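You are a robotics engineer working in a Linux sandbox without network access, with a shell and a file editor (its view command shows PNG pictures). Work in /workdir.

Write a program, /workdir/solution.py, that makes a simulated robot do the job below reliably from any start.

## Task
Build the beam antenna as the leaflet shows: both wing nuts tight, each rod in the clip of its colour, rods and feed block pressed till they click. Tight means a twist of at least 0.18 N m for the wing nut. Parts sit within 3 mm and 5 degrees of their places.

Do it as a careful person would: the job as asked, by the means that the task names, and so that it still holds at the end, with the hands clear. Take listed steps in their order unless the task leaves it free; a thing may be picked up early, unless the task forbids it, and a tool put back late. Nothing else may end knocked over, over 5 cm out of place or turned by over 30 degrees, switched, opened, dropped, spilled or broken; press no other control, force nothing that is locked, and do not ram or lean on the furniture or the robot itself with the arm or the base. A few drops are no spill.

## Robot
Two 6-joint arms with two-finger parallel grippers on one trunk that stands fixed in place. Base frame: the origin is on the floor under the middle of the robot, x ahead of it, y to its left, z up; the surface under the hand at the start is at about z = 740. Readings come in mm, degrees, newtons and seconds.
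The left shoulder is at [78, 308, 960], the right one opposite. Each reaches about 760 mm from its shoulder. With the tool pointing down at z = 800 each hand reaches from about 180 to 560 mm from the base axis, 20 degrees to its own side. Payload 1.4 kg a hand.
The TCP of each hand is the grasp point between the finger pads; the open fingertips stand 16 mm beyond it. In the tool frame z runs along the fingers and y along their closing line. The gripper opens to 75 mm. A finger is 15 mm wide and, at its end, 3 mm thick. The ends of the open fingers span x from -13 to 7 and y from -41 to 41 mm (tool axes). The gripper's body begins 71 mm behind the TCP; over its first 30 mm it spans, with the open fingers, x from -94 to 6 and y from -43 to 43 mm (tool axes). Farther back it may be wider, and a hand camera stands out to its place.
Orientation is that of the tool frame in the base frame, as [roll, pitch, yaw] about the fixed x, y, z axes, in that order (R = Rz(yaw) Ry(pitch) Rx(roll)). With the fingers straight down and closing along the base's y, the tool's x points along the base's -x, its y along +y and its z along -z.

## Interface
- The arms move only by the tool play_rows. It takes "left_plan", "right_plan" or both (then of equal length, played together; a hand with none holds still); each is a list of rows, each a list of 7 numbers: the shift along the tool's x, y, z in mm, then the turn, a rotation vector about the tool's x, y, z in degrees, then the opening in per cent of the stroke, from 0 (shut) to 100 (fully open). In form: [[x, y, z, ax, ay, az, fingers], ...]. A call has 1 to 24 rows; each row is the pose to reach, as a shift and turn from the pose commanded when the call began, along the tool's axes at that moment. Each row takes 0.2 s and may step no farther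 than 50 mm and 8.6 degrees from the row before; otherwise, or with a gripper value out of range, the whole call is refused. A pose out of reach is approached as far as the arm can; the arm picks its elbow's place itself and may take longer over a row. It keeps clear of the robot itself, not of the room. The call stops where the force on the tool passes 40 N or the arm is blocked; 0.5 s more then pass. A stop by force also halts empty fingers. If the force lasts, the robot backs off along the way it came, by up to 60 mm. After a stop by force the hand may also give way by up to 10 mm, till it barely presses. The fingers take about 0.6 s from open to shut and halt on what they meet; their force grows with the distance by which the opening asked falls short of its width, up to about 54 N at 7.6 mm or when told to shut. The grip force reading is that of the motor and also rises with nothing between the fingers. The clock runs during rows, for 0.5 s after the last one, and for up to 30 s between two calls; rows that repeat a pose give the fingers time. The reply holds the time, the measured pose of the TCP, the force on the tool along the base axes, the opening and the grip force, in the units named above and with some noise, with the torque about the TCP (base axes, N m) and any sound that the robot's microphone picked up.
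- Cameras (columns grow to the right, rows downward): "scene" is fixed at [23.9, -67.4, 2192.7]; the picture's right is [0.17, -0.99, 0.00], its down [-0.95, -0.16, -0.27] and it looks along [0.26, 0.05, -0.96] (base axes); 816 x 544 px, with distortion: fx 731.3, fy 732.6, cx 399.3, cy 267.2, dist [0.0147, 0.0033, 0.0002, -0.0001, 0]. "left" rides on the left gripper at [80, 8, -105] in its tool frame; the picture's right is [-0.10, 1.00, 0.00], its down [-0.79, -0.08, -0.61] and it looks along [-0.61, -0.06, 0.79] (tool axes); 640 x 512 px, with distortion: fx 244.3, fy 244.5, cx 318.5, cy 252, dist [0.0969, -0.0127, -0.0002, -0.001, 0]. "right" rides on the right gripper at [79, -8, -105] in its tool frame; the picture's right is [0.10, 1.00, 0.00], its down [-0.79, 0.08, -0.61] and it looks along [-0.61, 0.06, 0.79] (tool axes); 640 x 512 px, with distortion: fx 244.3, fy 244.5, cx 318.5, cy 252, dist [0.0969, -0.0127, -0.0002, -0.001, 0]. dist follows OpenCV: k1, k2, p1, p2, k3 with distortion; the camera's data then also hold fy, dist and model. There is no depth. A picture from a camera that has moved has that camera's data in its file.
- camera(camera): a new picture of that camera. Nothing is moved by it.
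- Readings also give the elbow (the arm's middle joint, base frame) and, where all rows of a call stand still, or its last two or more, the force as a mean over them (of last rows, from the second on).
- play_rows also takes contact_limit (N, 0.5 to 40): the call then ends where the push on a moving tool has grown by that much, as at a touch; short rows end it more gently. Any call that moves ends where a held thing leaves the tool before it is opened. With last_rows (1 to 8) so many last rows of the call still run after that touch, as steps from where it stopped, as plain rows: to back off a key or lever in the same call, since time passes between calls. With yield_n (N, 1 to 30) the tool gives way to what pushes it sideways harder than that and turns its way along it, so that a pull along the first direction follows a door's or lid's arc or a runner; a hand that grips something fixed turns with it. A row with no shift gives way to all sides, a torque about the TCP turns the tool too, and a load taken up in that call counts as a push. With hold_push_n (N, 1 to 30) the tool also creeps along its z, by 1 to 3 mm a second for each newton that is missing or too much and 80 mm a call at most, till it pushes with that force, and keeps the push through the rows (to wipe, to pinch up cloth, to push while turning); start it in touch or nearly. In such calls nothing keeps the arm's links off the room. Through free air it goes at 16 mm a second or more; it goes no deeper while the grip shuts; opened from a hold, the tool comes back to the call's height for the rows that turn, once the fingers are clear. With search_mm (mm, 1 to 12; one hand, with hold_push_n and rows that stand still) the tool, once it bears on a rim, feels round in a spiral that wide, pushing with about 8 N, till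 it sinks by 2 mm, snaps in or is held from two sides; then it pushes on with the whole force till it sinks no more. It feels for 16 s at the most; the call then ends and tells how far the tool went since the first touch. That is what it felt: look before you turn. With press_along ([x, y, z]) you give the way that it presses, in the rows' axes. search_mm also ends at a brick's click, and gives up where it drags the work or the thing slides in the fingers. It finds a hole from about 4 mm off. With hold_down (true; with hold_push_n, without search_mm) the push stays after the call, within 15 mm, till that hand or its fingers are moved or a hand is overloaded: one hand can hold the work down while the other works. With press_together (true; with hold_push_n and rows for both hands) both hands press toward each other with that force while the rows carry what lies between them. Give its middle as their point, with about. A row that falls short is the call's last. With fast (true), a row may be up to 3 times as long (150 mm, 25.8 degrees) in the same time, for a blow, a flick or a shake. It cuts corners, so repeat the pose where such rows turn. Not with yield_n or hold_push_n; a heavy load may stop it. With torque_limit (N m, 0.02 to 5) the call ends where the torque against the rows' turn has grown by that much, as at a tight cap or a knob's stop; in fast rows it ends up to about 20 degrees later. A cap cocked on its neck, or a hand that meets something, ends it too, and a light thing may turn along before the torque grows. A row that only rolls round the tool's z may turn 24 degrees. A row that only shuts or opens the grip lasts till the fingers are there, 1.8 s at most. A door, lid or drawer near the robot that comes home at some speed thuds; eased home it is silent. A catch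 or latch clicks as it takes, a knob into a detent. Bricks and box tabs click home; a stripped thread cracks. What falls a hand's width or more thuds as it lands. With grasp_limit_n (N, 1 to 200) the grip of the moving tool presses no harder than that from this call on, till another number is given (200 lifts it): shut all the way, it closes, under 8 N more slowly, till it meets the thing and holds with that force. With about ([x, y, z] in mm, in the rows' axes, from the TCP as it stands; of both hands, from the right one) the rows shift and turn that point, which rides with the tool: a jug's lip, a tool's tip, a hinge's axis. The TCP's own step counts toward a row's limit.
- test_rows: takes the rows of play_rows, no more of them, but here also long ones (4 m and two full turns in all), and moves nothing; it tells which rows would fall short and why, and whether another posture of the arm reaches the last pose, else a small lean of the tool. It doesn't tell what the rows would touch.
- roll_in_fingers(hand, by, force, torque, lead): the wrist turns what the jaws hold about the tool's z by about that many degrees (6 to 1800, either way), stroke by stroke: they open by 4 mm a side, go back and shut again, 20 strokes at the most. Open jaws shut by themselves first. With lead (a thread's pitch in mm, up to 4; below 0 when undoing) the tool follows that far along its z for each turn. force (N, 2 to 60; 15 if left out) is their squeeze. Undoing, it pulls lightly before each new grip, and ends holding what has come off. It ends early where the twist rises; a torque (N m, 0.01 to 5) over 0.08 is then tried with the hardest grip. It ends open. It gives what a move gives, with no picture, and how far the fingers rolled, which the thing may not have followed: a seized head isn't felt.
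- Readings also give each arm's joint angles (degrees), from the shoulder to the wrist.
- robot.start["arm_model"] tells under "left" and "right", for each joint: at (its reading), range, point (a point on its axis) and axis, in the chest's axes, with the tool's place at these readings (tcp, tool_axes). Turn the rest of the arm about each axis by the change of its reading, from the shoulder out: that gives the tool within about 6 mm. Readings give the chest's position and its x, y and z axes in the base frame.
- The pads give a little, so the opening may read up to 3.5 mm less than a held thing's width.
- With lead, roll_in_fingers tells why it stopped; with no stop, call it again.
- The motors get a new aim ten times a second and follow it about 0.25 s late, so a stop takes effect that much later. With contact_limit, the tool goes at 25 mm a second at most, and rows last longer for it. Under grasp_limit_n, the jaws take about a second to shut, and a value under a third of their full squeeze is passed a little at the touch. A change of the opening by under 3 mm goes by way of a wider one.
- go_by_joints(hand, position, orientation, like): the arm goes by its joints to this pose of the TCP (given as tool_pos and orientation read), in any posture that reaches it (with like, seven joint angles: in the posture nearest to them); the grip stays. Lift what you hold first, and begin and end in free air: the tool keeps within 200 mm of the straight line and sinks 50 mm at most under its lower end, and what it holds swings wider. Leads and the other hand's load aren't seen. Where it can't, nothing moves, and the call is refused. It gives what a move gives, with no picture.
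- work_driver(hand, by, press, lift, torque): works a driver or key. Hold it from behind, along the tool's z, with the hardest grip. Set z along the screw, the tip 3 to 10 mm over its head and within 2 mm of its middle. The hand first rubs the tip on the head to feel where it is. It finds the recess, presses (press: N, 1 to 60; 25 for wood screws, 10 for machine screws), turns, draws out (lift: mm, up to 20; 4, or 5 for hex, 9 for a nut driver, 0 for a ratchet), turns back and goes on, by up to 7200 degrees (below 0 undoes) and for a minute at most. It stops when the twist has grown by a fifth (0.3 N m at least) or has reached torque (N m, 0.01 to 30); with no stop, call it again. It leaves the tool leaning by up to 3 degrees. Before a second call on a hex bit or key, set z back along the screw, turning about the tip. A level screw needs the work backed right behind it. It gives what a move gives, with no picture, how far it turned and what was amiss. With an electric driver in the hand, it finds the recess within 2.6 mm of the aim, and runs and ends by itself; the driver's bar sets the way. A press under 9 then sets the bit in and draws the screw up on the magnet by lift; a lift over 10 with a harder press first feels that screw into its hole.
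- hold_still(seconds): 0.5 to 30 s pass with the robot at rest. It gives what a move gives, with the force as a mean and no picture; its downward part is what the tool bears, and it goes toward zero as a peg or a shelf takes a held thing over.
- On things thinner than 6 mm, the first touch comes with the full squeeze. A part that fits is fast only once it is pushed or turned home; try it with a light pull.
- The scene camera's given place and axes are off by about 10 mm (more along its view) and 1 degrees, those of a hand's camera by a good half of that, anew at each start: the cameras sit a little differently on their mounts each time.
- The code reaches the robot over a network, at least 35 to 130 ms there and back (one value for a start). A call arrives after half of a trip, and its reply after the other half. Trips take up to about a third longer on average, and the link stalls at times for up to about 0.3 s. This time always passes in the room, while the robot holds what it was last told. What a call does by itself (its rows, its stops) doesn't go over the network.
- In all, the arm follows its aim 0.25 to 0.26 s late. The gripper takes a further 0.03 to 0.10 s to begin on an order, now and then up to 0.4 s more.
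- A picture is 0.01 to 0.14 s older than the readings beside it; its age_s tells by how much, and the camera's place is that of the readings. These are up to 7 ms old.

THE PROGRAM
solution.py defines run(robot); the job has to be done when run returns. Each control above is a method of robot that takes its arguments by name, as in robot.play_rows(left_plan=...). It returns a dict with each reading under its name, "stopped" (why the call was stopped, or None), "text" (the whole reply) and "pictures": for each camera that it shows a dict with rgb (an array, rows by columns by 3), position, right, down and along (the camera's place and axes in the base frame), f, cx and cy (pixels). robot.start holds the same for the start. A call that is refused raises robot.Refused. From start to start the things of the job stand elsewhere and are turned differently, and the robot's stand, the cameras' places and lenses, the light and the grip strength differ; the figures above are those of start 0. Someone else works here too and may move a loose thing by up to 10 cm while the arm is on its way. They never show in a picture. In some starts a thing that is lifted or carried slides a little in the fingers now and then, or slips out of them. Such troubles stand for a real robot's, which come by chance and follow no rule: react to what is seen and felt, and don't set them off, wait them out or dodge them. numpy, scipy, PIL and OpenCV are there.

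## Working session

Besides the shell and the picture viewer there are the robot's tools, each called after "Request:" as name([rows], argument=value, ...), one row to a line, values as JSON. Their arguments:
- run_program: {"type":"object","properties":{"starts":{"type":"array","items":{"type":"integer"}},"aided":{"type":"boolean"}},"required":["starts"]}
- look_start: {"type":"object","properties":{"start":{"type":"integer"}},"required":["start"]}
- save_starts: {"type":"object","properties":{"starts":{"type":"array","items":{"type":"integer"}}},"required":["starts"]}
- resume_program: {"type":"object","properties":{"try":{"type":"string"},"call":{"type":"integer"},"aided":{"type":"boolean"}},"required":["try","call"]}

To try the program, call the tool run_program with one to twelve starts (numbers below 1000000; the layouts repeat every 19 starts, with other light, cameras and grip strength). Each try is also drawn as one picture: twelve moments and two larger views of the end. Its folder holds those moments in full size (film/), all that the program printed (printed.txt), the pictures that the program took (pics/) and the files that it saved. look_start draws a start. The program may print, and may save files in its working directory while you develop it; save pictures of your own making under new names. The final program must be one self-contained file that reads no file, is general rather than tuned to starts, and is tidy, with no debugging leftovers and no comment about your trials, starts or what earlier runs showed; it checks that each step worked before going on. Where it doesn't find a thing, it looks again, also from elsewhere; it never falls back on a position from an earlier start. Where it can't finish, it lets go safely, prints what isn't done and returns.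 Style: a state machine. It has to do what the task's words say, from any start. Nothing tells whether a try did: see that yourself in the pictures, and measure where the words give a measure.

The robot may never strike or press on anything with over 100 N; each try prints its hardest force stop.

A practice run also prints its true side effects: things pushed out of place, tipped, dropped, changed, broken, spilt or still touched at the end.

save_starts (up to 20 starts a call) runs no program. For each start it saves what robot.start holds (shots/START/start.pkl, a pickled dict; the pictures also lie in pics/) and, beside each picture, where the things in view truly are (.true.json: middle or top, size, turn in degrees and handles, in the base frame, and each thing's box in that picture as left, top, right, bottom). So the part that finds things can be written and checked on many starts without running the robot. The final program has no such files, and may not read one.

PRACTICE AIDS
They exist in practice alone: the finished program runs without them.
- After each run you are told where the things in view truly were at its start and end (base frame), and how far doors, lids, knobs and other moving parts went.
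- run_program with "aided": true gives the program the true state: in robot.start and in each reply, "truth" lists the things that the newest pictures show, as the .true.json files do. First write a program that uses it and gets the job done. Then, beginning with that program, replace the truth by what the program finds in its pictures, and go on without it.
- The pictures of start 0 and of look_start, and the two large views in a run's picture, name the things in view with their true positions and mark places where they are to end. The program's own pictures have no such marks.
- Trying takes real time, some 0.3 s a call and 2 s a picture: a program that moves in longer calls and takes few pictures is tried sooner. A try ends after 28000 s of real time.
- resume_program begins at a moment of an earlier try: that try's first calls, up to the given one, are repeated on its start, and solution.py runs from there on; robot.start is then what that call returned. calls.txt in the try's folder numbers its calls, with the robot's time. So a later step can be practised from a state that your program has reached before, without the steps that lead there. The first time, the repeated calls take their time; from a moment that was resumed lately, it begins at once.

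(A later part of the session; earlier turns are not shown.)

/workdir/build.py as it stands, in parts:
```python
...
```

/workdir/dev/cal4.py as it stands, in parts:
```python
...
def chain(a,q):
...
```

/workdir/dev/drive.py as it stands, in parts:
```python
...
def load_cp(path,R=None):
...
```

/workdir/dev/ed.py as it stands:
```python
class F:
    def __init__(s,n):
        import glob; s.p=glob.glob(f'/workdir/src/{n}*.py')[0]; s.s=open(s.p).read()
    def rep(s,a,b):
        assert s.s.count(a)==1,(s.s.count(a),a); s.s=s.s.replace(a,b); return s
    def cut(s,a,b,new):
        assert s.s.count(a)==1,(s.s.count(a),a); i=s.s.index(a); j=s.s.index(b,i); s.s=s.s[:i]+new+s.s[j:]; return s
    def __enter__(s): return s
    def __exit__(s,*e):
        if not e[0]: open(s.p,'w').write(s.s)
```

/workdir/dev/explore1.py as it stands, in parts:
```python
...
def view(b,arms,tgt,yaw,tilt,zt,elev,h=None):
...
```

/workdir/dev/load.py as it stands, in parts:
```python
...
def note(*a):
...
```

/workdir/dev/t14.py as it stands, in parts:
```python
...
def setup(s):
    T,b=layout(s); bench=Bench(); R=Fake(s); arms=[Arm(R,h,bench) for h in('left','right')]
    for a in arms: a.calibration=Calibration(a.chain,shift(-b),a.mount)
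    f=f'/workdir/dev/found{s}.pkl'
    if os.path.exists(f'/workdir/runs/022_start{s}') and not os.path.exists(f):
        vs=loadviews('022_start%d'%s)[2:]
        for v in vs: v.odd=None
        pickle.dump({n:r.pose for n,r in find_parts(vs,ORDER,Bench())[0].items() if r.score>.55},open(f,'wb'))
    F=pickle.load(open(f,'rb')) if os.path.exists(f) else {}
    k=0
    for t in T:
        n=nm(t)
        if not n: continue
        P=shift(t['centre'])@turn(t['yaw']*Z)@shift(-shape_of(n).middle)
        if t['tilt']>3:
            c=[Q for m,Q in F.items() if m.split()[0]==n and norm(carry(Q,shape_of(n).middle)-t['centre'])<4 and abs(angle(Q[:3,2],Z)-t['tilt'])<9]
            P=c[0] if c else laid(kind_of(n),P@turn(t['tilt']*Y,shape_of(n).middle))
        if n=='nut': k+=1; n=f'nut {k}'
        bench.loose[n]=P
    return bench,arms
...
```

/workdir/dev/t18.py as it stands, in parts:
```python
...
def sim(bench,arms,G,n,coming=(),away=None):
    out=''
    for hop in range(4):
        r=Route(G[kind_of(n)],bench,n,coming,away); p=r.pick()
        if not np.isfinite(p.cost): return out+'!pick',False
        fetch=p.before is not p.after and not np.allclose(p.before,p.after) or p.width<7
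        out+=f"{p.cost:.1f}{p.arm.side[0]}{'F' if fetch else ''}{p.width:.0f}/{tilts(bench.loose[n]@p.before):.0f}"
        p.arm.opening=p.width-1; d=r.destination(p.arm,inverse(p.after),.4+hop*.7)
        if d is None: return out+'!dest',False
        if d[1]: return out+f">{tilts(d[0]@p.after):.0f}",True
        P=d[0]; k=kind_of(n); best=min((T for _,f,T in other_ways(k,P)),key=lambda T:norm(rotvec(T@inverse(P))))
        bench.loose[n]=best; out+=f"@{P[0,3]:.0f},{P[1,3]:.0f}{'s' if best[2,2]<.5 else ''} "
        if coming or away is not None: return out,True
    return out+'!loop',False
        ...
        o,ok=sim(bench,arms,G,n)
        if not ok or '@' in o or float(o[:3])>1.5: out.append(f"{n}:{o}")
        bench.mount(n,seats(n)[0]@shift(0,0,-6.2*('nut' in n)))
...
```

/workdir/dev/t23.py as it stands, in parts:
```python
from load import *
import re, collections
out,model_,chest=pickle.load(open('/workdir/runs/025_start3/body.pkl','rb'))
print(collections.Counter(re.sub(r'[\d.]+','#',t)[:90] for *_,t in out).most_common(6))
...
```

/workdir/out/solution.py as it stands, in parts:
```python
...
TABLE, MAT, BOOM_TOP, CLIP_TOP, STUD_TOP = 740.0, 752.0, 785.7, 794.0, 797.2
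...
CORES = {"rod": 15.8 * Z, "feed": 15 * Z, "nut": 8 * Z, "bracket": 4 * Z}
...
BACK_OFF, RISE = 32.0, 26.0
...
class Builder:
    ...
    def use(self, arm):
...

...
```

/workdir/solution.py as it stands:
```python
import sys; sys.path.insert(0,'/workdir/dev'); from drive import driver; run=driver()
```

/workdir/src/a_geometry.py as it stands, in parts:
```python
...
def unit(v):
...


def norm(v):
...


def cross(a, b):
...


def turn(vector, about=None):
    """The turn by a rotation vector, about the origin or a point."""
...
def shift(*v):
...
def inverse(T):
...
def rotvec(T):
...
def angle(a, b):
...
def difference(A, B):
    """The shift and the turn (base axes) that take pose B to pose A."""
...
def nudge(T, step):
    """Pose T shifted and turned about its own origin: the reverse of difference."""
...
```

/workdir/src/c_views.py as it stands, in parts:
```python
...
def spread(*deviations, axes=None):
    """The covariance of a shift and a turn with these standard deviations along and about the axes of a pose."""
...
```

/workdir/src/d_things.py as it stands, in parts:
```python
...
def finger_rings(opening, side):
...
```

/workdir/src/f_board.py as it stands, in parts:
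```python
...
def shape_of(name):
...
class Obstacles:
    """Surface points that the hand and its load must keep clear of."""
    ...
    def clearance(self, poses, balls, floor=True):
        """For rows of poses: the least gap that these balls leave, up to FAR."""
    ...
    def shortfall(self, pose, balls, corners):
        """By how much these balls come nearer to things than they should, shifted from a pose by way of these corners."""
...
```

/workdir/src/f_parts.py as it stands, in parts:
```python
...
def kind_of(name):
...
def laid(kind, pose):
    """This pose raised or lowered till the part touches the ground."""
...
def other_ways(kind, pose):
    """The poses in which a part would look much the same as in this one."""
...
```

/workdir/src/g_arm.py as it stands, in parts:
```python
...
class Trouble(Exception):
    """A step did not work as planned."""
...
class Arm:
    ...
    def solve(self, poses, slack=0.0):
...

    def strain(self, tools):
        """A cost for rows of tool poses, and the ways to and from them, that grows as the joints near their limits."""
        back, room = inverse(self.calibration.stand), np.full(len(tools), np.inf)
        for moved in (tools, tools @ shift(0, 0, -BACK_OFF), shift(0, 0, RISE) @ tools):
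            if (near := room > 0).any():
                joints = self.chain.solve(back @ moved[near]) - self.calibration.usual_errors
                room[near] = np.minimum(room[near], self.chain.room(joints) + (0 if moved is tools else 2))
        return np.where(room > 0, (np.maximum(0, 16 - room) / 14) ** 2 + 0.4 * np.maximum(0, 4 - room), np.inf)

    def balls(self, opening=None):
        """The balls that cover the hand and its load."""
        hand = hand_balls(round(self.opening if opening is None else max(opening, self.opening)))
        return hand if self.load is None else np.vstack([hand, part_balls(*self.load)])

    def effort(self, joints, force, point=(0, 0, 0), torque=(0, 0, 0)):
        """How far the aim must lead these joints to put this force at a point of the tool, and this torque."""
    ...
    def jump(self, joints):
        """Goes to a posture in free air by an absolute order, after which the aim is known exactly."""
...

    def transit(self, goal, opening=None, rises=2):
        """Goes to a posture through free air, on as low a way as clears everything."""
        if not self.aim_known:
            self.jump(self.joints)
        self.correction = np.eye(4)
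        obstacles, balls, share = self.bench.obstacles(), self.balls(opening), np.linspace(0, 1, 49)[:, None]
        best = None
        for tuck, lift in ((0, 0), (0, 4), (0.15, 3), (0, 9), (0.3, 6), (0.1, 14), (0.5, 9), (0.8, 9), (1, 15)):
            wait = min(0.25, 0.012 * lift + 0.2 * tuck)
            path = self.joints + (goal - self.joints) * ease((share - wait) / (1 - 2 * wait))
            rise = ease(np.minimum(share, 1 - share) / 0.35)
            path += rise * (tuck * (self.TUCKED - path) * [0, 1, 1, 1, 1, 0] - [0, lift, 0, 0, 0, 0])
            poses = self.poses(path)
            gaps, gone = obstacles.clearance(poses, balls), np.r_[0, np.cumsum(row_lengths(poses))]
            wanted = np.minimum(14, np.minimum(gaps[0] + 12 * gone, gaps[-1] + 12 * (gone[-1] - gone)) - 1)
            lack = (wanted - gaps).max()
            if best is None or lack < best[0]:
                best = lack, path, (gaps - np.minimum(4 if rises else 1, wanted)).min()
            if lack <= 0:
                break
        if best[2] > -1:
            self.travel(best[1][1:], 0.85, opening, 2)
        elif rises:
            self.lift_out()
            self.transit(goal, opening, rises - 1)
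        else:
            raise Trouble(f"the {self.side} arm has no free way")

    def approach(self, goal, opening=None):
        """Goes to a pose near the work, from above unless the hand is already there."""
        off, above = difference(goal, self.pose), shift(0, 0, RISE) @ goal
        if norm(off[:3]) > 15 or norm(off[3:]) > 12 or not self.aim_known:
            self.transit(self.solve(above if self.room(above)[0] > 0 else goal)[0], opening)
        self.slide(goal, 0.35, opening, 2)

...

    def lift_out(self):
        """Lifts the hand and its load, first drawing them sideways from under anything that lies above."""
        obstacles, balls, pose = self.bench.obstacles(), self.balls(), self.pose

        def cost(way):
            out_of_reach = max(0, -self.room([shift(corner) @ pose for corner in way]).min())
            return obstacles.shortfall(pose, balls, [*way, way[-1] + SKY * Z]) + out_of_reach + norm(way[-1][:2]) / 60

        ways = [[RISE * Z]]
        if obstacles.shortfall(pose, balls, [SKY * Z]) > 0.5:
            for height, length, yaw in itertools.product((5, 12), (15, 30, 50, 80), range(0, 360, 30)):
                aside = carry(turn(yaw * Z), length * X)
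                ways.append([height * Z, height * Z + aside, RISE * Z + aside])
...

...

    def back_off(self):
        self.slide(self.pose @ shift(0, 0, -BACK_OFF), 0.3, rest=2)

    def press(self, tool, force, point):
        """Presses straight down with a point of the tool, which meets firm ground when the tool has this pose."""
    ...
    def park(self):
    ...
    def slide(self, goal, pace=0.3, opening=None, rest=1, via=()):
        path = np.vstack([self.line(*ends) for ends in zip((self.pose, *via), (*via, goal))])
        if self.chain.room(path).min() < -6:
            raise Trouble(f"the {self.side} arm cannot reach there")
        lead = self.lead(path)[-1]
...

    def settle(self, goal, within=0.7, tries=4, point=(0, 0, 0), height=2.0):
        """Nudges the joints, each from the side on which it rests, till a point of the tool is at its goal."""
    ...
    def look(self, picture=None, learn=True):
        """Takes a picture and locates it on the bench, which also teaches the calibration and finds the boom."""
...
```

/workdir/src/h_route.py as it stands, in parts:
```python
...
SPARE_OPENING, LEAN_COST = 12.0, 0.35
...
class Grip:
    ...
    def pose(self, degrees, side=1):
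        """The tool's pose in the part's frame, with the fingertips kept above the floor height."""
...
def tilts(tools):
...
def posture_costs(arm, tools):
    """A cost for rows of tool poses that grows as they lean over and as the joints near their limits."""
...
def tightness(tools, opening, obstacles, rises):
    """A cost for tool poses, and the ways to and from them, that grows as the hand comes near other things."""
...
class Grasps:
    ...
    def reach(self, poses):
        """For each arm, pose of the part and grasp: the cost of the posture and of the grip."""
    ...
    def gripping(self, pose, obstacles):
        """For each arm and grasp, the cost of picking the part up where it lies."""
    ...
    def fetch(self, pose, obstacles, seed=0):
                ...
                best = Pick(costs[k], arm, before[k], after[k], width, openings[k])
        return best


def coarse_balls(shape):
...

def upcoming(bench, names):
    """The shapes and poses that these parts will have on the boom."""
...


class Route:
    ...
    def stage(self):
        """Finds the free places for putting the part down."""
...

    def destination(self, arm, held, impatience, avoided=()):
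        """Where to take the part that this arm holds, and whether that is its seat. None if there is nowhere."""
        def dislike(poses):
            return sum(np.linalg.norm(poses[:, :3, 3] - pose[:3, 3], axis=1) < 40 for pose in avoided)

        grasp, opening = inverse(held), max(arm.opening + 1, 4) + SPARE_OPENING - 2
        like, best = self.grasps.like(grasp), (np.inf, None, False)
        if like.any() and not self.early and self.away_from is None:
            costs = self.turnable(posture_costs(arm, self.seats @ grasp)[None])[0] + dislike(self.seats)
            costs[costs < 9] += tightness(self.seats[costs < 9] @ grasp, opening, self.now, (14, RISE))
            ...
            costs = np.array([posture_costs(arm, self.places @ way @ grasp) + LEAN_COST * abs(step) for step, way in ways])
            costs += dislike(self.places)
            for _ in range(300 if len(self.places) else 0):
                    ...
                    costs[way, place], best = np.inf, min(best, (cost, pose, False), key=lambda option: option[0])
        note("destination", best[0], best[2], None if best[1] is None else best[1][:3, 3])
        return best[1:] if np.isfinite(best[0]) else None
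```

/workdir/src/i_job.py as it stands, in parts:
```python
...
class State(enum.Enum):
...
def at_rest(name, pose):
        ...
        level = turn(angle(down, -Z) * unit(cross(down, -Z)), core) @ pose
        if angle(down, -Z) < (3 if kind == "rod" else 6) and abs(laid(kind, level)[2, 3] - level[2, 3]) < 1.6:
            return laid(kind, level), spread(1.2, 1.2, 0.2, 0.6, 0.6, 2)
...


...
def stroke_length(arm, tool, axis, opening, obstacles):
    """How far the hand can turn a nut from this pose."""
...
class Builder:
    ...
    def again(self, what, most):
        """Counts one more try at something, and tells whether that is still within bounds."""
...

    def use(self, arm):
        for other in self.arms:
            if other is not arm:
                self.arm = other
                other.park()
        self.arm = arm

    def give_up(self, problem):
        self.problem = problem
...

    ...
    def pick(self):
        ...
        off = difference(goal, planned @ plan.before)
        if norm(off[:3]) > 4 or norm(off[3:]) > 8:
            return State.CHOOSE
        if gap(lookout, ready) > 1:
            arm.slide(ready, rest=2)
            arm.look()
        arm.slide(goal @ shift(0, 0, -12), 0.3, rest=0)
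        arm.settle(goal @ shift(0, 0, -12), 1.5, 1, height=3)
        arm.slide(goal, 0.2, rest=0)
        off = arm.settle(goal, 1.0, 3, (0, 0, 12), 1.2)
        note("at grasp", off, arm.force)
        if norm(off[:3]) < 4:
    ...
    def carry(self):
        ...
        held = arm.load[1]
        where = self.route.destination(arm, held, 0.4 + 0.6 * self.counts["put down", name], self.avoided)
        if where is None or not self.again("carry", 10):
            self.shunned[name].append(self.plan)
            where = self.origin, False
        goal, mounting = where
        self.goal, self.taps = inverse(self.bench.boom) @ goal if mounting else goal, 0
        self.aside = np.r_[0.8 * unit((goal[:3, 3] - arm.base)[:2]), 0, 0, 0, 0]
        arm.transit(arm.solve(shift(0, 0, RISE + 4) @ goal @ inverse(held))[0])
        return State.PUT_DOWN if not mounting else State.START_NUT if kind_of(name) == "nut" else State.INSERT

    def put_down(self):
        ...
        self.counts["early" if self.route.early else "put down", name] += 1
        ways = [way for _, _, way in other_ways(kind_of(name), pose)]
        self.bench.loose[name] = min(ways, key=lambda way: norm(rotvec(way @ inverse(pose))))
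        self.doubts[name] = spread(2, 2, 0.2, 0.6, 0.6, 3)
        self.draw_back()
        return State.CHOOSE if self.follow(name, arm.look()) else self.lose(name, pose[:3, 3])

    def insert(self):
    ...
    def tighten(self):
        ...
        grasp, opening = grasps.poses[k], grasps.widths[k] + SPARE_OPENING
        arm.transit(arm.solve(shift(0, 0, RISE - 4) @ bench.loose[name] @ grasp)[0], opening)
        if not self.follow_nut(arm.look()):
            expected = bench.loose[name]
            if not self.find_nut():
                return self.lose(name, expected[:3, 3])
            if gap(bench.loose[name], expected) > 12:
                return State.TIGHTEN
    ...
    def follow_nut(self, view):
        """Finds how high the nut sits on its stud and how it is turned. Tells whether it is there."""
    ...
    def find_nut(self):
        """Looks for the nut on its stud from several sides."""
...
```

```bash
cd /workdir && cp -r src /tmp/src_029 && cat > /tmp/e1.py <<'EOF'
import sys; sys.path.insert(0,'/workdir/dev')
from ed import F
with F('g_arm') as f:
    f.cut("    def strain(self, tools):","    def balls(self",'''    def strain(self, tools):
        """A cost for rows of tool poses, and the ways to and from them, that grows as the joints near their limits.

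        A stretched elbow costs extra, as the hand is then less steady.
        """
        back, room, elbow = inverse(self.calibration.stand), np.full(len(tools), np.inf), np.full(len(tools), np.inf)
        for moved in (tools, tools @ shift(0, 0, -BACK_OFF), shift(0, 0, RISE) @ tools):
            if (near := room > 0).any():
                joints = self.chain.solve(back @ moved[near]) - self.calibration.usual_errors
                room[near] = np.minimum(room[near], self.chain.room(joints) + (0 if moved is tools else 2))
                elbow[near] = np.minimum(elbow[near], joints[:, 2])
        costs = (np.maximum(0, 16 - room) / 14) ** 2 + 0.4 * np.maximum(0, 4 - room) + (np.maximum(0, 62 - elbow) / 26) ** 2
        return np.where(room > 0, costs, np.inf)

''')
    f.cut("    def transit(self, goal","        best = None\n        for tuck",'''    def transit(self, goal, opening=None, rises=3):
        """Goes to a posture through free air, on as low a way as clears everything. A long way begins with a rise."""
        if self.chain.room(goal[None])[0] < -6:
            raise Trouble(f"the {self.side} arm cannot reach there")
        if not self.aim_known:
            self.jump(self.joints)
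        obstacles, balls, share = self.bench.obstacles(), self.balls(opening), np.linspace(0, 1, 49)[:, None]
        if rises == 3 and norm((self.poses(goal)[0] - self.pose)[:3, 3]) > 70 and obstacles.clearance(self.pose, balls) < 15:
            self.lift_out()
        self.correction = np.eye(4)
''')
    f.cut("    def approach(self","    def lift_out",'''    def hover(self, pose, height, opening=None):
        """Goes to this height above a pose, or to a lower one if that is out of reach."""
        above = np.array([shift(0, 0, share * height) @ pose for share in (1, 0.7, 0.4)])
        self.transit(self.solve(above[np.argmax(np.minimum(self.room(above), 0))])[0], opening)

    def approach(self, goal, opening=None):
        """Goes to a pose near the work, from above unless the hand is already there."""
        off = difference(goal, self.pose)
        if norm(off[:3]) > 15 or norm(off[3:]) > 12 or not self.aim_known:
            self.hover(goal, RISE, opening)
        self.slide(goal, 0.35, opening, 2)

    def withdraw(self, step, pace):
        """Takes the open hand away by this shift. Where that is out of reach, it leans the hand or goes less far."""
        axis = unit(cross(self.pose[:3, 3] - self.base, Z))
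        ways = np.array(list(itertools.product((1, 0.7, 0.4), (0, 4, -4, 8, -8, 13))))
        goals = np.array([nudge(self.pose, np.r_[share * step, lean * axis]) for share, lean in ways])
        costs = np.maximum(0, -self.room(goals)) + 6 * (1 - ways[:, 0]) + abs(ways[:, 1]) / 6
        self.slide(goals[costs.argmin()], pace, rest=2)

    def rise(self, height=RISE, pace=0.35):
        self.withdraw(height * Z, pace)

    def back_off(self):
        self.withdraw(-BACK_OFF * self.pose[:3, 2], 0.3)

''')
    f.rep('''    def back_off(self):
        self.slide(self.pose @ shift(0, 0, -BACK_OFF), 0.3, rest=2)

''','')
    f.rep('''        if obstacles.shortfall(pose, balls, [SKY * Z]) > 0.5:
            for height, length, yaw in itertools.product((5, 12), (15, 30, 50, 80), range(0, 360, 30)):''','''        if cost(ways[0]) > 0.5:
            for height, length, yaw in itertools.product((5, 12), (15, 30, 50, 80), range(0, 360, 30)):''')
    f.rep('''        """Lifts the hand and its load, first drawing them sideways from under anything that lies above."""''',
          '''        """Lifts the hand and its load, first drawing them sideways from under anything above, or into reach."""''')
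    f.rep("        if self.chain.room(path).min() < -6:","        if self.chain.room(path).min() < min(-6, self.chain.room(self.joints[None])[0] - 3):")
with F('h_route') as f:
    f.rep('''        note("destination", best[0], best[2], None if best[1] is None else best[1][:3, 3])
        return best[1:] if np.isfinite(best[0]) else None
''','''        if best[0] > 4:
            best = min(best, self.anywhere(arm, held, lay, avoided), key=lambda option: option[0])
        note("destination", best[0], best[2], None if best[1] is None else best[1][:3, 3])
        return best[1:] if np.isfinite(best[0]) else None

    def anywhere(self, arm, held, lay, avoided):
        """The best free place to let the part go much as it lay, for a hold that suits no better way to lie."""
        kind, grasp, best = self.grasps.kind, inverse(held), (np.inf, None, False)
        opening, balls = max(arm.opening + 1, 4) + SPARE_OPENING - 2, coarse_balls(shape_of(self.name))
        level = laid(kind, shift(-carry(lay, CORES[kind])) @ lay)
        fingers = carry(level @ grasp, np.vstack(finger_rings(opening, 1) + finger_rings(opening, -1)))
        level = shift(0, 0, max(0, MAT + 2.5 - fingers[:, 2].min())) @ level
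        draws = np.random.default_rng(0).uniform((-160, -290, 0), (110, 290, 360), (2500, 3))
        poses = np.array([shift(x, y, 0) @ turn(yaw * Z) @ level for x, y, yaw in draws])
        costs = posture_costs(arm, poses @ grasp) + dislike(poses, avoided)
        poses, costs = poses[costs < 3], costs[costs < 3]
        gaps = np.min([self.later.clearance(shift(0, 0, z) @ poses, balls, False) for z in (0, 16, 32)], axis=0)
        costs += np.where(gaps > 6, 0.1 * (Obstacles.FAR - gaps), np.inf)
        self.stage()
        onward = np.minimum(self.finish, self.onward)
        for k in np.argsort(costs)[:min(40, np.isfinite(costs).sum())]:
            cost = costs[k] + tightness((poses[k] @ grasp)[None], opening, self.now, (RISE,))[0] + self.HOP + 1
            if cost < best[0]:
                cost += min(5, (self.grasps.gripping(settled(kind, poses[k]), self.later) + onward).min())
                best = min(best, (cost, poses[k], False), key=lambda option: option[0])
        return best
''')
    f.rep('''    def destination(self, arm, held, impatience, avoided=()):
        """Where to take the part that this arm holds, and whether that is its seat. None if there is nowhere."""
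        def dislike(poses):
            return sum(np.linalg.norm(poses[:, :3, 3] - pose[:3, 3], axis=1) < 40 for pose in avoided)

''','''    def destination(self, arm, held, lay, impatience, avoided=()):
        """Where to take the part that this arm holds, and whether that is its seat. None if there is nowhere."""
''')
    f.rep("+ dislike(self.seats)","+ dislike(self.seats, avoided)")
    f.rep("costs += dislike(self.places)","costs += dislike(self.places, avoided)")
    f.rep('''def upcoming(bench, names):''','''def dislike(poses, avoided):
    """For rows of poses: near how many of the avoided ones each is."""
    return sum(np.linalg.norm(poses[:, :3, 3] - pose[:3, 3], axis=1) < 40 for pose in avoided)


def settled(kind, pose):
    """How a part will most likely lie once it is let go at this pose."""
    return min((way for _, _, way in other_ways(kind, pose)), key=lambda way: norm(rotvec(way @ inverse(pose))))


def upcoming(bench, names):''')
with F('i_job') as f:
    f.rep('''        if angle(down, -Z) < (3 if kind == "rod" else 6) and abs(laid(kind, level)[2, 3] - level[2, 3]) < 1.6:''',
'''        flat = angle(down, -Z) < 6.5 and (kind != "rod" or abs(angle(pose[:3, 1], Z) - 90) < 3)
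        if flat and abs(laid(kind, level)[2, 3] - level[2, 3]) < 1.6:''')
    f.cut("    def use(self, arm):","    def give_up",'''    def use(self, arm):
        """Changes over to this arm. Its aim is given anew, since a stop of the other arm resets it too."""
        if arm is not self.arm:
            self.arm.park()
            self.arm, arm.aim_known = arm, False

''')
    f.rep('''        if norm(off[:3]) > 4 or norm(off[3:]) > 8:
            return State.CHOOSE
''','''        expected, strain = arm.strain(np.array([planned @ plan.before, goal]))
        if norm(off[:3]) > 4 or norm(off[3:]) > 8 or strain > expected + 0.4 and self.again(("replan", name), 4):
            return State.CHOOSE
''')
    f.rep('''        arm.slide(goal @ shift(0, 0, -12), 0.3, rest=0)
        arm.settle(goal @ shift(0, 0, -12), 1.5, 1, height=3)
        arm.slide(goal, 0.2, rest=0)
        off = arm.settle(goal, 1.0, 3, (0, 0, 12), 1.2)
''','''        arm.slide(goal @ shift(0, 0, -19), 0.3, rest=0)
        arm.settle(goal @ shift(0, 0, -19), 1.5, 2, height=3)
        arm.slide(goal, 0.2, rest=0)
        off = arm.settle(goal, 1.0, 5, (0, 0, 12), 1.2)
''')
    f.rep('''        where = self.route.destination(arm, held, 0.4 + 0.6 * self.counts["put down", name], self.avoided)
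        if where is None or not self.again("carry", 10):
            self.shunned[name].append(self.plan)
            where = self.origin, False
        goal, mounting = where
''','''        if self.again("carry", 10):
            impatience = 0.4 + 0.6 * self.counts["put down", name]
            _, goal, mounting = self.route.destination(arm, held, self.origin, impatience, self.avoided)
        else:
            _, goal, mounting = self.route.anywhere(arm, held, self.origin, self.avoided)
        if goal is None:
            self.shunned[name].append(self.plan)
            goal = self.origin
''')
    f.rep("        arm.transit(arm.solve(shift(0, 0, RISE + 4) @ goal @ inverse(held))[0])\n","        arm.hover(goal @ inverse(held), RISE + 4)\n")
    f.rep('''        ways = [way for _, _, way in other_ways(kind_of(name), pose)]
        self.bench.loose[name] = min(ways, key=lambda way: norm(rotvec(way @ inverse(pose))))
        self.doubts[name] = spread(2, 2, 0.2, 0.6, 0.6, 3)
''','''        self.bench.loose[name], self.doubts[name] = settled(kind_of(name), pose), spread(2, 2, 0.2, 0.6, 0.6, 3)
''')
    f.rep('''        arm.transit(arm.solve(shift(0, 0, RISE - 4) @ bench.loose[name] @ grasp)[0], opening)
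        if not self.follow_nut(arm.look()):
            expected = bench.loose[name]
            if not self.find_nut():''','''        expected = bench.loose[name]
        arm.hover(expected @ grasp, RISE - 4, opening)
        if not self.follow_nut(arm.look()):
            if not self.find_nut():''')
    f.rep('''            arm.transit(arm.solve(shift(0, 0, RISE - 4) @ bench.loose[name] @ grasp)[0], opening)
            arm.look()
        nut = bench.loose[name]
        tool, axis = nut @ grasp, nut[:3, 3]
''','''            arm.hover(bench.loose[name] @ grasp, RISE - 4, opening)
            arm.look()
        nut = bench.loose[name]
        tool, axis = nut @ grasp, nut[:3, 3]
        if angle(nut[:3, 0], expected[:3, 0]) > 3.5:
            planned, run = run, stroke_length(arm, tool, axis, opening, bench.obstacles(name))
            if run < max(10, planned / 2):
                return State.TIGHTEN
''')
with F('h_route') as f:
    f.rep('''        """Where to take the part that this arm holds, and whether that is its seat. None if there is nowhere."""''',
          '''        """The cost of the best place for the part that this arm holds, that pose or None, and whether it is its seat."""''')
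    f.rep("        return best[1:] if np.isfinite(best[0]) else None\n","        return best\n")
EOF
python /tmp/e1.py && python build.py && cat dev/t14.py && sed -n '/def destination/,$p' src/h_route.py | head -45
```

```text
2662 lines; used once: ['put_down', 'start_nut', 'tighten', 'inspect', 'recover', 'CLIP_TOP']
unused look {'expected'}
long: [1031, 1204, 2126, 2175, 2384]
from t6 import *
class Fake:
    def __init__(s,k): s.start=pickle.load(open(f'/workdir/shots/{k}/start.pkl','rb'))
def setup(s):
    T,b=layout(s); bench=Bench(); R=Fake(s); arms=[Arm(R,h,bench) for h in('left','right')]
    for a in arms: a.calibration=Calibration(a.chain,shift(-b),a.mount)
    f=f'/workdir/dev/found{s}.pkl'
    if os.path.exists(f'/workdir/runs/022_start{s}') and not os.path.exists(f):
        vs=loadviews('022_start%d'%s)[2:]
        for v in vs: v.odd=None
        pickle.dump({n:r.pose for n,r in find_parts(vs,ORDER,Bench())[0].items() if r.score>.55},open(f,'wb'))
    F=pickle.load(open(f,'rb')) if os.path.exists(f) else {}
    k=0
    for t in T:
        n=nm(t)
        if not n: continue
        P=shift(t['centre'])@turn(t['yaw']*Z)@shift(-shape_of(n).middle)
        if t['tilt']>3:
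            c=[Q for m,Q in F.items() if m.split()[0]==n and norm(carry(Q,shape_of(n).middle)-t['centre'])<4 and abs(angle(Q[:3,2],Z)-t['tilt'])<9]
            P=c[0] if c else laid(kind_of(n),P@turn(t['tilt']*Y,shape_of(n).middle))
        if n=='nut': k+=1; n=f'nut {k}'
        bench.loose[n]=P
    return bench,arms
if __name__=='__main__':
  for s in map(int,sys.argv[1:]):
    bench,arms=setup(s); t0=time.time(); G={k:Grasps(k,arms) for k in RESTS}; out=[]
    for n in ORDER:
        r=Route(G[kind_of(n)],bench,n); c,a,g=r.first_grasp(bench.loose[n]); gr=G[kind_of(n)]
        why=''
        if not np.isfinite(c): why='!'+('R' if not np.isfinite(gr.reach(bench.loose[n][None])).any() else 'G' if not np.isfinite(r.gripping(bench.loose[n],r.now)).any() else 'M' if not np.isfinite(r.finish).any() else 'P')
        out.append(f"{n[:3]}:{c:.1f}{a.side[0]}{g//72}/{gr.angles[g]}{why}"+('' if r.places is None else f"[{r.checked.sum()}]"))
        bench.mount(n,seats(n)[0]@shift(0,0,-6.2*('nut' in n)))
    print(s,round(time.time()-t0),*out,flush=True)
    def destination(self, arm, held, lay, impatience, avoided=()):
        """The cost of the best place for the part that this arm holds, that pose or None, and whether it is its seat."""
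        grasp, opening = inverse(held), max(arm.opening + 1, 4) + SPARE_OPENING - 2
        like, best = self.grasps.like(grasp), (np.inf, None, False)
        if like.any() and not self.early and self.away_from is None:
            costs = self.turnable(posture_costs(arm, self.seats @ grasp)[None])[0] + dislike(self.seats, avoided)
            costs[costs < 9] += tightness(self.seats[costs < 9] @ grasp, opening, self.now, (14, RISE))
            risk = (self.grasps.risks + self.grasps.mounting_risks)[like].min()
            best = costs.min() + risk - impatience, self.seats[costs.argmin()], True
        if best[0] > self.HOP + 0.3:
            self.stage()
            limit = max([0, *(grip.lean for grip in itertools.compress(self.grasps.grips, like))])
            ways = [(step, turn(half * Z) @ turn(10 * step * grasp[:3, 1], CORES[self.grasps.kind]))
                    for step in range(-limit, limit + 1) for half in (0, 180)]
            costs = np.array([posture_costs(arm, self.places @ way @ grasp) + LEAN_COST * abs(step) for step, way in ways])
            costs += dislike(self.places, avoided)
            for _ in range(300 if len(self.places) else 0):
                way, place = np.unravel_index((costs + self.lying).argmin(), costs.shape)
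                if (cost := costs[way, place] + self.lying[place]) >= best[0]:
                    break
                pose = laid(self.grasps.kind, self.places[place] @ ways[way][1])
                cost += tightness((pose @ grasp)[None], opening, self.now, (RISE,))[0]
                if cost >= best[0] or self.holds_good(place):
                    costs[way, place], best = np.inf, min(best, (cost, pose, False), key=lambda option: option[0])
        if best[0] > 4:
            best = min(best, self.anywhere(arm, held, lay, avoided), key=lambda option: option[0])
        note("destination", best[0], best[2], None if best[1] is None else best[1][:3, 3])
        return best

    def anywhere(self, arm, held, lay, avoided):
        """The best free place to let the part go much as it lay, for a hold that suits no better way to lie."""
        kind, grasp, best = self.grasps.kind, inverse(held), (np.inf, None, False)
        opening, balls = max(arm.opening + 1, 4) + SPARE_OPENING - 2, coarse_balls(shape_of(self.name))
        level = laid(kind, shift(-carry(lay, CORES[kind])) @ lay)
        fingers = carry(level @ grasp, np.vstack(finger_rings(opening, 1) + finger_rings(opening, -1)))
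        level = shift(0, 0, max(0, MAT + 2.5 - fingers[:, 2].min())) @ level
        draws = np.random.default_rng(0).uniform((-160, -290, 0), (110, 290, 360), (2500, 3))
        poses = np.array([shift(x, y, 0) @ turn(yaw * Z) @ level for x, y, yaw in draws])
        costs = posture_costs(arm, poses @ grasp) + dislike(poses, avoided)
        poses, costs = poses[costs < 3], costs[costs < 3]
        gaps = np.min([self.later.clearance(shift(0, 0, z) @ poses, balls, False) for z in (0, 16, 32)], axis=0)
        costs += np.where(gaps > 6, 0.1 * (Obstacles.FAR - gaps), np.inf)
        self.stage()
        onward = np.minimum(self.finish, self.onward)
        for k in np.argsort(costs)[:min(40, np.isfinite(costs).sum())]:
```

```bash
cd /workdir && cat > /tmp/e2.py <<'EOF'
import sys; sys.path.insert(0,'/workdir/dev')
from ed import F
with F('g_arm') as f:
    f.rep("        expected, tool = view.pose, view.pose @ inverse(calibration.mount)\n","        tool = view.pose @ inverse(calibration.mount)\n")
    f.rep("difference(pose, expected), \"boom\"","difference(pose, tool @ calibration.mount), \"boom\"")
with F('d_things') as f:
    f.rep("TABLE, MAT, BOOM_TOP, CLIP_TOP, STUD_TOP = 740.0, 752.0, 785.7, 794.0, 797.2","TABLE, MAT, BOOM_TOP, STUD_TOP = 740.0, 752.0, 785.7, 797.2")
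EOF
python /tmp/e2.py; cd dev; python - <<'EOF'
s=open('t18.py').read()
s=s.replace("d=r.destination(p.arm,inverse(p.after),.4+hop*.7)\n        if d is None:","d=r.destination(p.arm,inverse(p.after),bench.loose[n],.4+hop*.7)[1:]\n        if d[0] is None:")
s=s.replace("""/{tilts(bench.loose[n]@p.before):.0f}\"""","""/{tilts(bench.loose[n]@p.before):.0f}e{p.arm.solve(bench.loose[n]@p.before)[0,2]:.0f}\"""")
s=s.replace("""f">{tilts(d[0]@p.after):.0f}",True""","""f">{tilts(d[0]@p.after):.0f}e{p.arm.solve(d[0]@p.after)[0,2]:.0f}",True""")
s=s.replace("if not ok or '@' in o or float(o[:3])>1.5:","if not ok or '@' in o or float(o[:3])>1.5 or min(map(int,re.findall(r'e(\\d+)',o)))<50:")
s="import re\n"+s
open('t18.py','w').write(s)
EOF
(timeout 570 python t18.py 0 1 2 3 4 5 6 7 8 9 > /tmp/a.txt 2>&1 &) ; timeout 570 python t18.py 10 11 12 13 14 15 16 17 18 > /tmp/b.txt 2>&1; sleep 5; cat /tmp/a.txt /tmp/b.txt
```

```text
0 6 yellow:1.9r28/30e74>30e94 green:1.1l20/10e61@-116,16 0.0r20/0e85>0e74
1 9 [brown:inf>inf 3.1lF6/44e54@-74,-43 ] black:1.6l20/0e75@-173,194 0.6r20/30e97>30e52 red:2.7r28/51e101>40e56 orange:1.2l20/0e105@-173,194 0.2r20/20e81>20e70 green:1.6l20/10e49@-173,194 0.2r20/20e81>20e75 blue:2.0r28/20e119>20e51
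2 13 [orange:3.6>3.6 3.8lF6/30e49@-133,10s ] nut 1:1.6r32/20e69@-173,194 0.2l32/20e101>20e61 brown:2.2l28/20e69@-173,194 0.4r20/10e91>10e67 orange:2.4r28/50e122>40e70 yellow:2.3r28/30e47>30e74
3 10 nut 1:1.4r32/20e128@-153,66 0.0l32/0e83>0e84 white:1.2r20/40e44>40e101 [blue:0.0>inf 1.0r20/0e116@42,-259 ] green:1.0l20/10e76@-116,16 0.0r20/0e98>0e78
4 11 [nut 1:inf>inf 4.1lF3/34e46@-66,47 ] [green:0.0>inf 1.2l20/0e70@-177,63 ] brown:1.6l20/50e46>50e81 [blue:0.0>inf 1.2r20/0e65@-154,-72 ] orange:2.0l28/0e100@-173,194 0.4r20/30e67>30e74 yellow:2.6r28/40e51>40e54
5 11 nut 1:1.0r32/0e59@-175,-84 0.0l32/0e70>0e79 black:1.7l28/20e61>20e88 feed:1.1r20/10e141@-175,-84 0.0l20/10e88>10e72 green:1.0l20/0e94@-154,-72 0.0r20/0e109>0e68
6 18 red:5.4r28/21e50@-155,-310s 2.5l28/50e123@-154,-72 0.0l20/10e118>10e72 orange:5.8l28/31e97@-136,-175s 2.5r28/50e111@-156,-266 0.0l20/10e77>10e66
7 13 black:4.1l28/2e99@-133,10s 2.5r28/50e134@-95,-24 0.0l20/10e72>10e75 brown:4.8l28/22e65@-166,-82s 3.0r28/40e139>50e96 yellow:1.9r28/30e72>30e94 green:1.0l20/0e93@-165,14 0.0r20/0e102>0e74
8 9 nut 2:2.1l12/30e81>30e97 white:2.3r28/10e131@-68,-51 0.0r20/10e112>10e71 red:1.9r28/30e65>30e94 green:2.4r28/51e63>40e81 blue:4.0r28/1e91@-135,-255s 2.4r28/50e141>40e70
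10 17 [nut 1:inf>inf 4.3rF9/16e112@-60,-28s ] white:4.7r28/32e52@-136,-111s 2.5l28/50e127@-62,-62 0.0l20/10e65>10e75 feed:1.2r30/10e69@-146,80 0.0l20/10e120>10e72 brown:4.6l28/2e130@-135,-18s 2.9l28/50e142@-87,268 0.4l20/10e123>10e65 yellow:4.7r28/19e126@-165,-89s 2.3r28/50e146>40e100
11 6 yellow:1.4r20/50e48>50e139 green:1.1l20/10e60@-116,16 0.0r20/0e98>0e78
12 11 [nut 2:3.5>3.5 3.0lF3/32e59@-125,225 ] black:2.8l28/40e64>40e67 green:1.6l20/10e106@-173,194 0.0r20/10e76>10e77
13 10 [brown:0.7>inf 2.7l20/40e54@-105,233 ] nut 2:1.8r32/40e60@-175,-84 0.2l32/20e94>20e70 white:1.3r20/0e105@-175,-94 0.2l20/20e83>20e61 yellow:2.4r28/30e57@-156,-266 0.4r20/30e132>30e63 green:2.1l28/10e59@-154,-72 0.4r20/30e86>30e74
14 9 [feed:0.5>2.2 2.5r20/50e62@-64,-17 ] brown:3.0l28/40e59@-74,-43 0.7r20/40e97>40e71 red:0.8r20/30e48>30e64 [blue:0.6>2.0 2.4r28/40e67@-156,-266 ]
15 13 [yellow:inf>inf 2.6rF6/19e75@-142,-72s ] nut 1:1.1l32/40e46>40e115 nut 2:3.3l32/0e129@-47,64s 1.3l32/40e85>50e122 brown:2.2l28/40e71>40e64 yellow:2.3r28/50e150>40e81 green:2.5l28/49e120@-143,-1 0.0r20/10e95>10e72
16 11 [nut 2:inf>inf 3.2rF3/42e59@-125,225 ] [brown:inf>inf 3.1lF6/39e51@-175,303 ] [orange:0.1>inf 1.3l20/10e57@-153,206 ] black:1.7l20/10e69@-154,67 0.6r20/30e118>30e52 green:1.6l20/10e49@-173,194 0.2r20/20e81>20e75
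17 11 [brown:0.8>inf 2.8r20/50e49@-94,-58 ] [feed:0.8>inf 2.3l20/40e64@-75,201 ] red:1.9r28/30e71>30e75 green:1.4l20/30e63@-173,-48 0.0r20/10e126>10e77 blue:2.8r28/50e53@-156,-266 0.0r20/10e124>10e76
18 10 nut 1:2.2r12/12e131@-146,80 0.2l32/20e88>20e65 [green:1.0>inf 3.1l28/40e58@-177,63 ] white:2.4r28/30e68@-166,-82 0.4l20/30e81>30e59 orange:1.4l20/0e119@-173,194 0.4r20/30e67>30e74
```

```bash
cd /workdir && grep -n -B6 "destination inf" runs/029_start49/log.txt | head -24; grep -n -B6 "destination inf" runs/029_start54/log.txt | head -24; ls runs/029_start49/cp | sort -n | tr '\n' ' ' | tail -c 300; echo; ls runs/029_start54/cp | sort -n | tr '\n' ' ' | tail -c 400
```

```text
460-[575 1033.7]    look right 0.78 [-0.06 -1.06  0.38  0.13 -0.05 -0.11] boom [-0.15  2.45  0.02]
461-[575 1033.7]    grip 19.2 0.42 0.69 [ 1.01  0.64  0.3   6.79 -7.    0.29] [-1.28  1.25  1.23  1.41 -2.43 -0.68]
462-[575 1033.7]    lift out 1 [ 0.  0. 26.]
463-[576 1035.9] == CARRY feed cpu 91
464-[577 1035.9]    look right 0.79 [-1.2   1.16 -0.19  0.16  0.1   0.12] boom [0.02 2.02 0.01]
465-[577 1035.9]    load 0.66 0.69 19.2 [ 0.29  0.04 -0.1   0.05  0.49 -0.02] [ 0.82  0.05 -0.59  0.06  0.74 -0.06]
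466:[577 1035.9]    destination inf True [  0.56  66.63 810.33]
--
470-[579 1041.2]    TROUBLE the right arm cannot reach there
471-[579 1041.2] == RECOVER feed cpu 93
472-[579 1041.2]    lift out 1 [ 0.  0. 26.]
473-[580 1043.5] == CARRY feed cpu 93
474-[581 1043.5]    look right 0.72 [ 0.06  0.4  -0.22  0.12 -0.06  0.03] boom [0.09 2.75 0.01]
475-[581 1043.5]    load 0.68 0.7 19.2 [ 0.12  0.1  -0.14  0.49 -0.2   0.05] [ 0.64  0.19 -0.89  0.19 -0.73 -0.06]
476:[581 1043.5]    destination inf True [  0.56  66.63 810.33]
--
480-[583 1047.8]    TROUBLE the right arm cannot reach there
481-[583 1047.8] == RECOVER feed cpu 93
482-[583 1047.8]    lift out 1 [ 0.  0. 26.]
483-[584 1050.2] == CARRY feed cpu 93
484-[585 1050.2]    look right 0.7 [-0.01  0.36 -0.15  0.13 -0.01  0.02] boom [-0.01  2.65  0.01]
485-[585 1050.2]    load 0.71 0.69 19.0 [ 0.05 -0.03 -0.18  0.26 -0.29  0.15] [ 0.24  0.06 -0.42  0.1  -0.4   0.04]
486:[585 1050.2]    destination inf True [  0.56  66.63 810.33]
--
95-[92 182.8]    look right 0.76 [ 0.21 -0.57  0.16  0.01 -0.04  0.08] boom [-0.12 -0.04  0.02]
96-[92 182.8]    grip 35.7 0.81 0.83 [ 0.1   0.23 -0.33 -1.82  0.05  5.16] [ 0.25 -0.02 -0.64  0.15 -0.62  0.07]
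97-[92 182.8]    lift out 1 [ 0.  0. 26.]
98-[93 184.9] == CARRY bracket cpu 38
99-[94 184.9]    look right 0.8 [-0.08  0.34 -0.3   0.07 -0.08  0.24] boom [-0.17 -0.08  0.02]
100-[94 184.9]    load 0.82 0.83 35.7 [-0.04  0.03  0.21 -0.08 -0.1  -0.07] [-0.25  0.07  0.77 -0.07 -0.54 -0.11]
101:[94 184.9]    destination inf True [  0.01 189.03 785.69]
--
114-[111 206.8]    look right 0.74 [ 0.1  -0.8   0.55 -0.03  0.02 -0.03] boom [0.39 0.24 0.02]
115-[111 206.8]    grip 35.7 0.75 0.83 [-0.21 -1.14 -0.25  0.67 -0.28 -0.03] [ 0.67 -0.06 -1.65  1.04 -1.87  0.2 ]
116-[111 206.8]    lift out 1 [ 0.  0. 26.]
117-[112 208.8] == CARRY bracket cpu 40
118-[113 208.8]    look right 0.78 [-0.06  0.33 -0.12  0.04 -0.05  0.15] boom [ 0.37  0.13 -0.  ]
119-[113 208.8]    load 0.72 0.81 35.7 [-0.06  0.02  0.21 -0.1  -0.16 -0.05] [-0.77  0.13  1.84 -0.31 -1.76 -0.04]
120:[113 208.8]    destination inf True [ -0.09 189.05 785.69]
--
133-[130 230.2]    look right 0.77 [ 0.28 -0.72  0.15 -0.03  0.01 -0.01] boom [0.58 0.2  0.01]
134-[130 230.2]    grip 35.7 0.71 0.8 [-0.05 -1.03 -0.16 -0.05 -0.38  2.15] [ 1.02 -0.07 -1.79  0.95 -1.88  0.12]
135-[130 230.2]    lift out 1 [ 0.  0. 26.]
136-[131 232.2] == CARRY bracket cpu 42
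137-[132 232.2]    look right 0.78 [-0.47  0.46  0.2   0.06  0.03  0.15] boom [ 0.53  0.1  -0.01]
138-[132 232.2]    load 0.75 0.79 35.7 [-0.01  0.04  0.17 -0.03 -0.17 -0.02] [-0.84  0.17  1.64 -0.22 -1.43 -0.04]
139:[132 232.2]    destination inf True [ -0.06 189.13 785.7 ]
--
pkl 524.pkl 535.pkl 546.pkl 549.pkl 553.pkl 565.pkl 576.pkl 580.pkl 584.pkl 588.pkl 592.pkl 596.pkl 600.pkl 604.pkl 608.pkl 612.pkl 616.pkl 620.pkl 624.pkl 628.pkl 632.pkl 636.pkl 640.pkl 644.pkl 648.pkl 652.pkl 656.pkl 660.pkl 664.pkl 668.pkl 672.pkl 676.pkl 680.pkl 684.pkl 688.pkl 692.pkl 696.pkl 
462.pkl 474.pkl 481.pkl 488.pkl 495.pkl 502.pkl 509.pkl 516.pkl 523.pkl 532.pkl 539.pkl 546.pkl 553.pkl 562.pkl 570.pkl 577.pkl 584.pkl 591.pkl 598.pkl 605.pkl 613.pkl 620.pkl 627.pkl 636.pkl 651.pkl 664.pkl 672.pkl 680.pkl 688.pkl 701.pkl 703.pkl 708.pkl 717.pkl 729.pkl 731.pkl 736.pkl 745.pkl 757.pkl 759.pkl 764.pkl 774.pkl 786.pkl 788.pkl 793.pkl 802.pkl 814.pkl 825.pkl 837.pkl 839.pkl 844.pkl 
```

```bash
cd /workdir && cat > /tmp/e3.py <<'EOF'
import sys; sys.path.insert(0,'/workdir/dev')
from ed import F
with F('i_job') as f:
    f.rep("_, goal, mounting = self.route.destination(","cost, goal, mounting = self.route.destination(")
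    f.rep("_, goal, mounting = self.route.anywhere(","cost, goal, mounting = self.route.anywhere(")
    f.rep('''        if goal is None:
            self.shunned[name].append(self.plan)
            goal = self.origin
''','''        if cost == np.inf:
            self.shunned[name].append(self.plan)
            goal, mounting = self.origin, False
''')
with F('h_route') as f:
    f.rep('''"""The cost of the best place for the part that this arm holds, that pose or None, and whether it is its seat."""''','''"""The best place for the part that this arm holds: its cost, the part's pose, and whether that is its seat."""''')
EOF
python /tmp/e3.py; cat > dev/t34.py <<'EOF'
from drive import *
for run,c in (('029_start49',576),('029_start54',93),('029_start54',112)):
    b,st=load_cp(f'/workdir/runs/{run}/cp/{c}.pkl'); t=time.time()
    arm=b.arm; held=arm.load[1]; b.route.stage(); t1=time.time()
    r=b.route.anywhere(arm,held,b.origin,[]); t2=time.time()
    print(run,st,b.name,r[0],r[1][:3,3].round(0),'tilt part',angle(r[1][:3,2],Z),'tool',tilts(r[1]@inverse(held)),arm.solve(r[1]@inverse(held)).round(0),t1-t,t2-t1)
    print(' origin',b.origin[:3,3].round(0),angle(b.origin[:3,2],Z), 'settled', angle(settled(kind_of(b.name),r[1])[:3,2],Z))
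    print(' dest',b.route.destination(arm,held,b.origin,0.4,[])[0])
EOF
cd dev && python t34.py
```

```text
029_start49 State.CARRY feed 2.839733241358772 [ -52. -105.  766.] tilt part 89.97368723442176 tool 2.5872901786632765 [[ 22.  41.  97.  47.  93. -56.]] 1.376293420791626 0.9586582183837891
 origin [ 94.  28. 763.] 89.97368723442176 settled 90.0
 dest 2.839733241358772
029_start54 State.CARRY bracket 7.0627006597076845 [-65. -80. 765.] tilt part 170.26251841672297 tool 1.8721031611860444 [[ 17.  56.  71.  58.  91. -79.]] 1.433746337890625 1.0078017711639404
 origin [-164.  -35.  762.] 170.26251841672297 settled 167.22126681159398
 dest 7.0627006597076845
029_start54 State.CARRY bracket 7.218625181133189 [-65. -80. 764.] tilt part 171.04538975358878 tool 1.1419672047814606 [[ 18.  54.  75.  54.  91. -80.]] 1.5380878448486328 0.9750103950500488
 origin [-166.  -40.  762.] 171.04538975358878 settled 167.22126681159398
 dest 7.218625181133189
```

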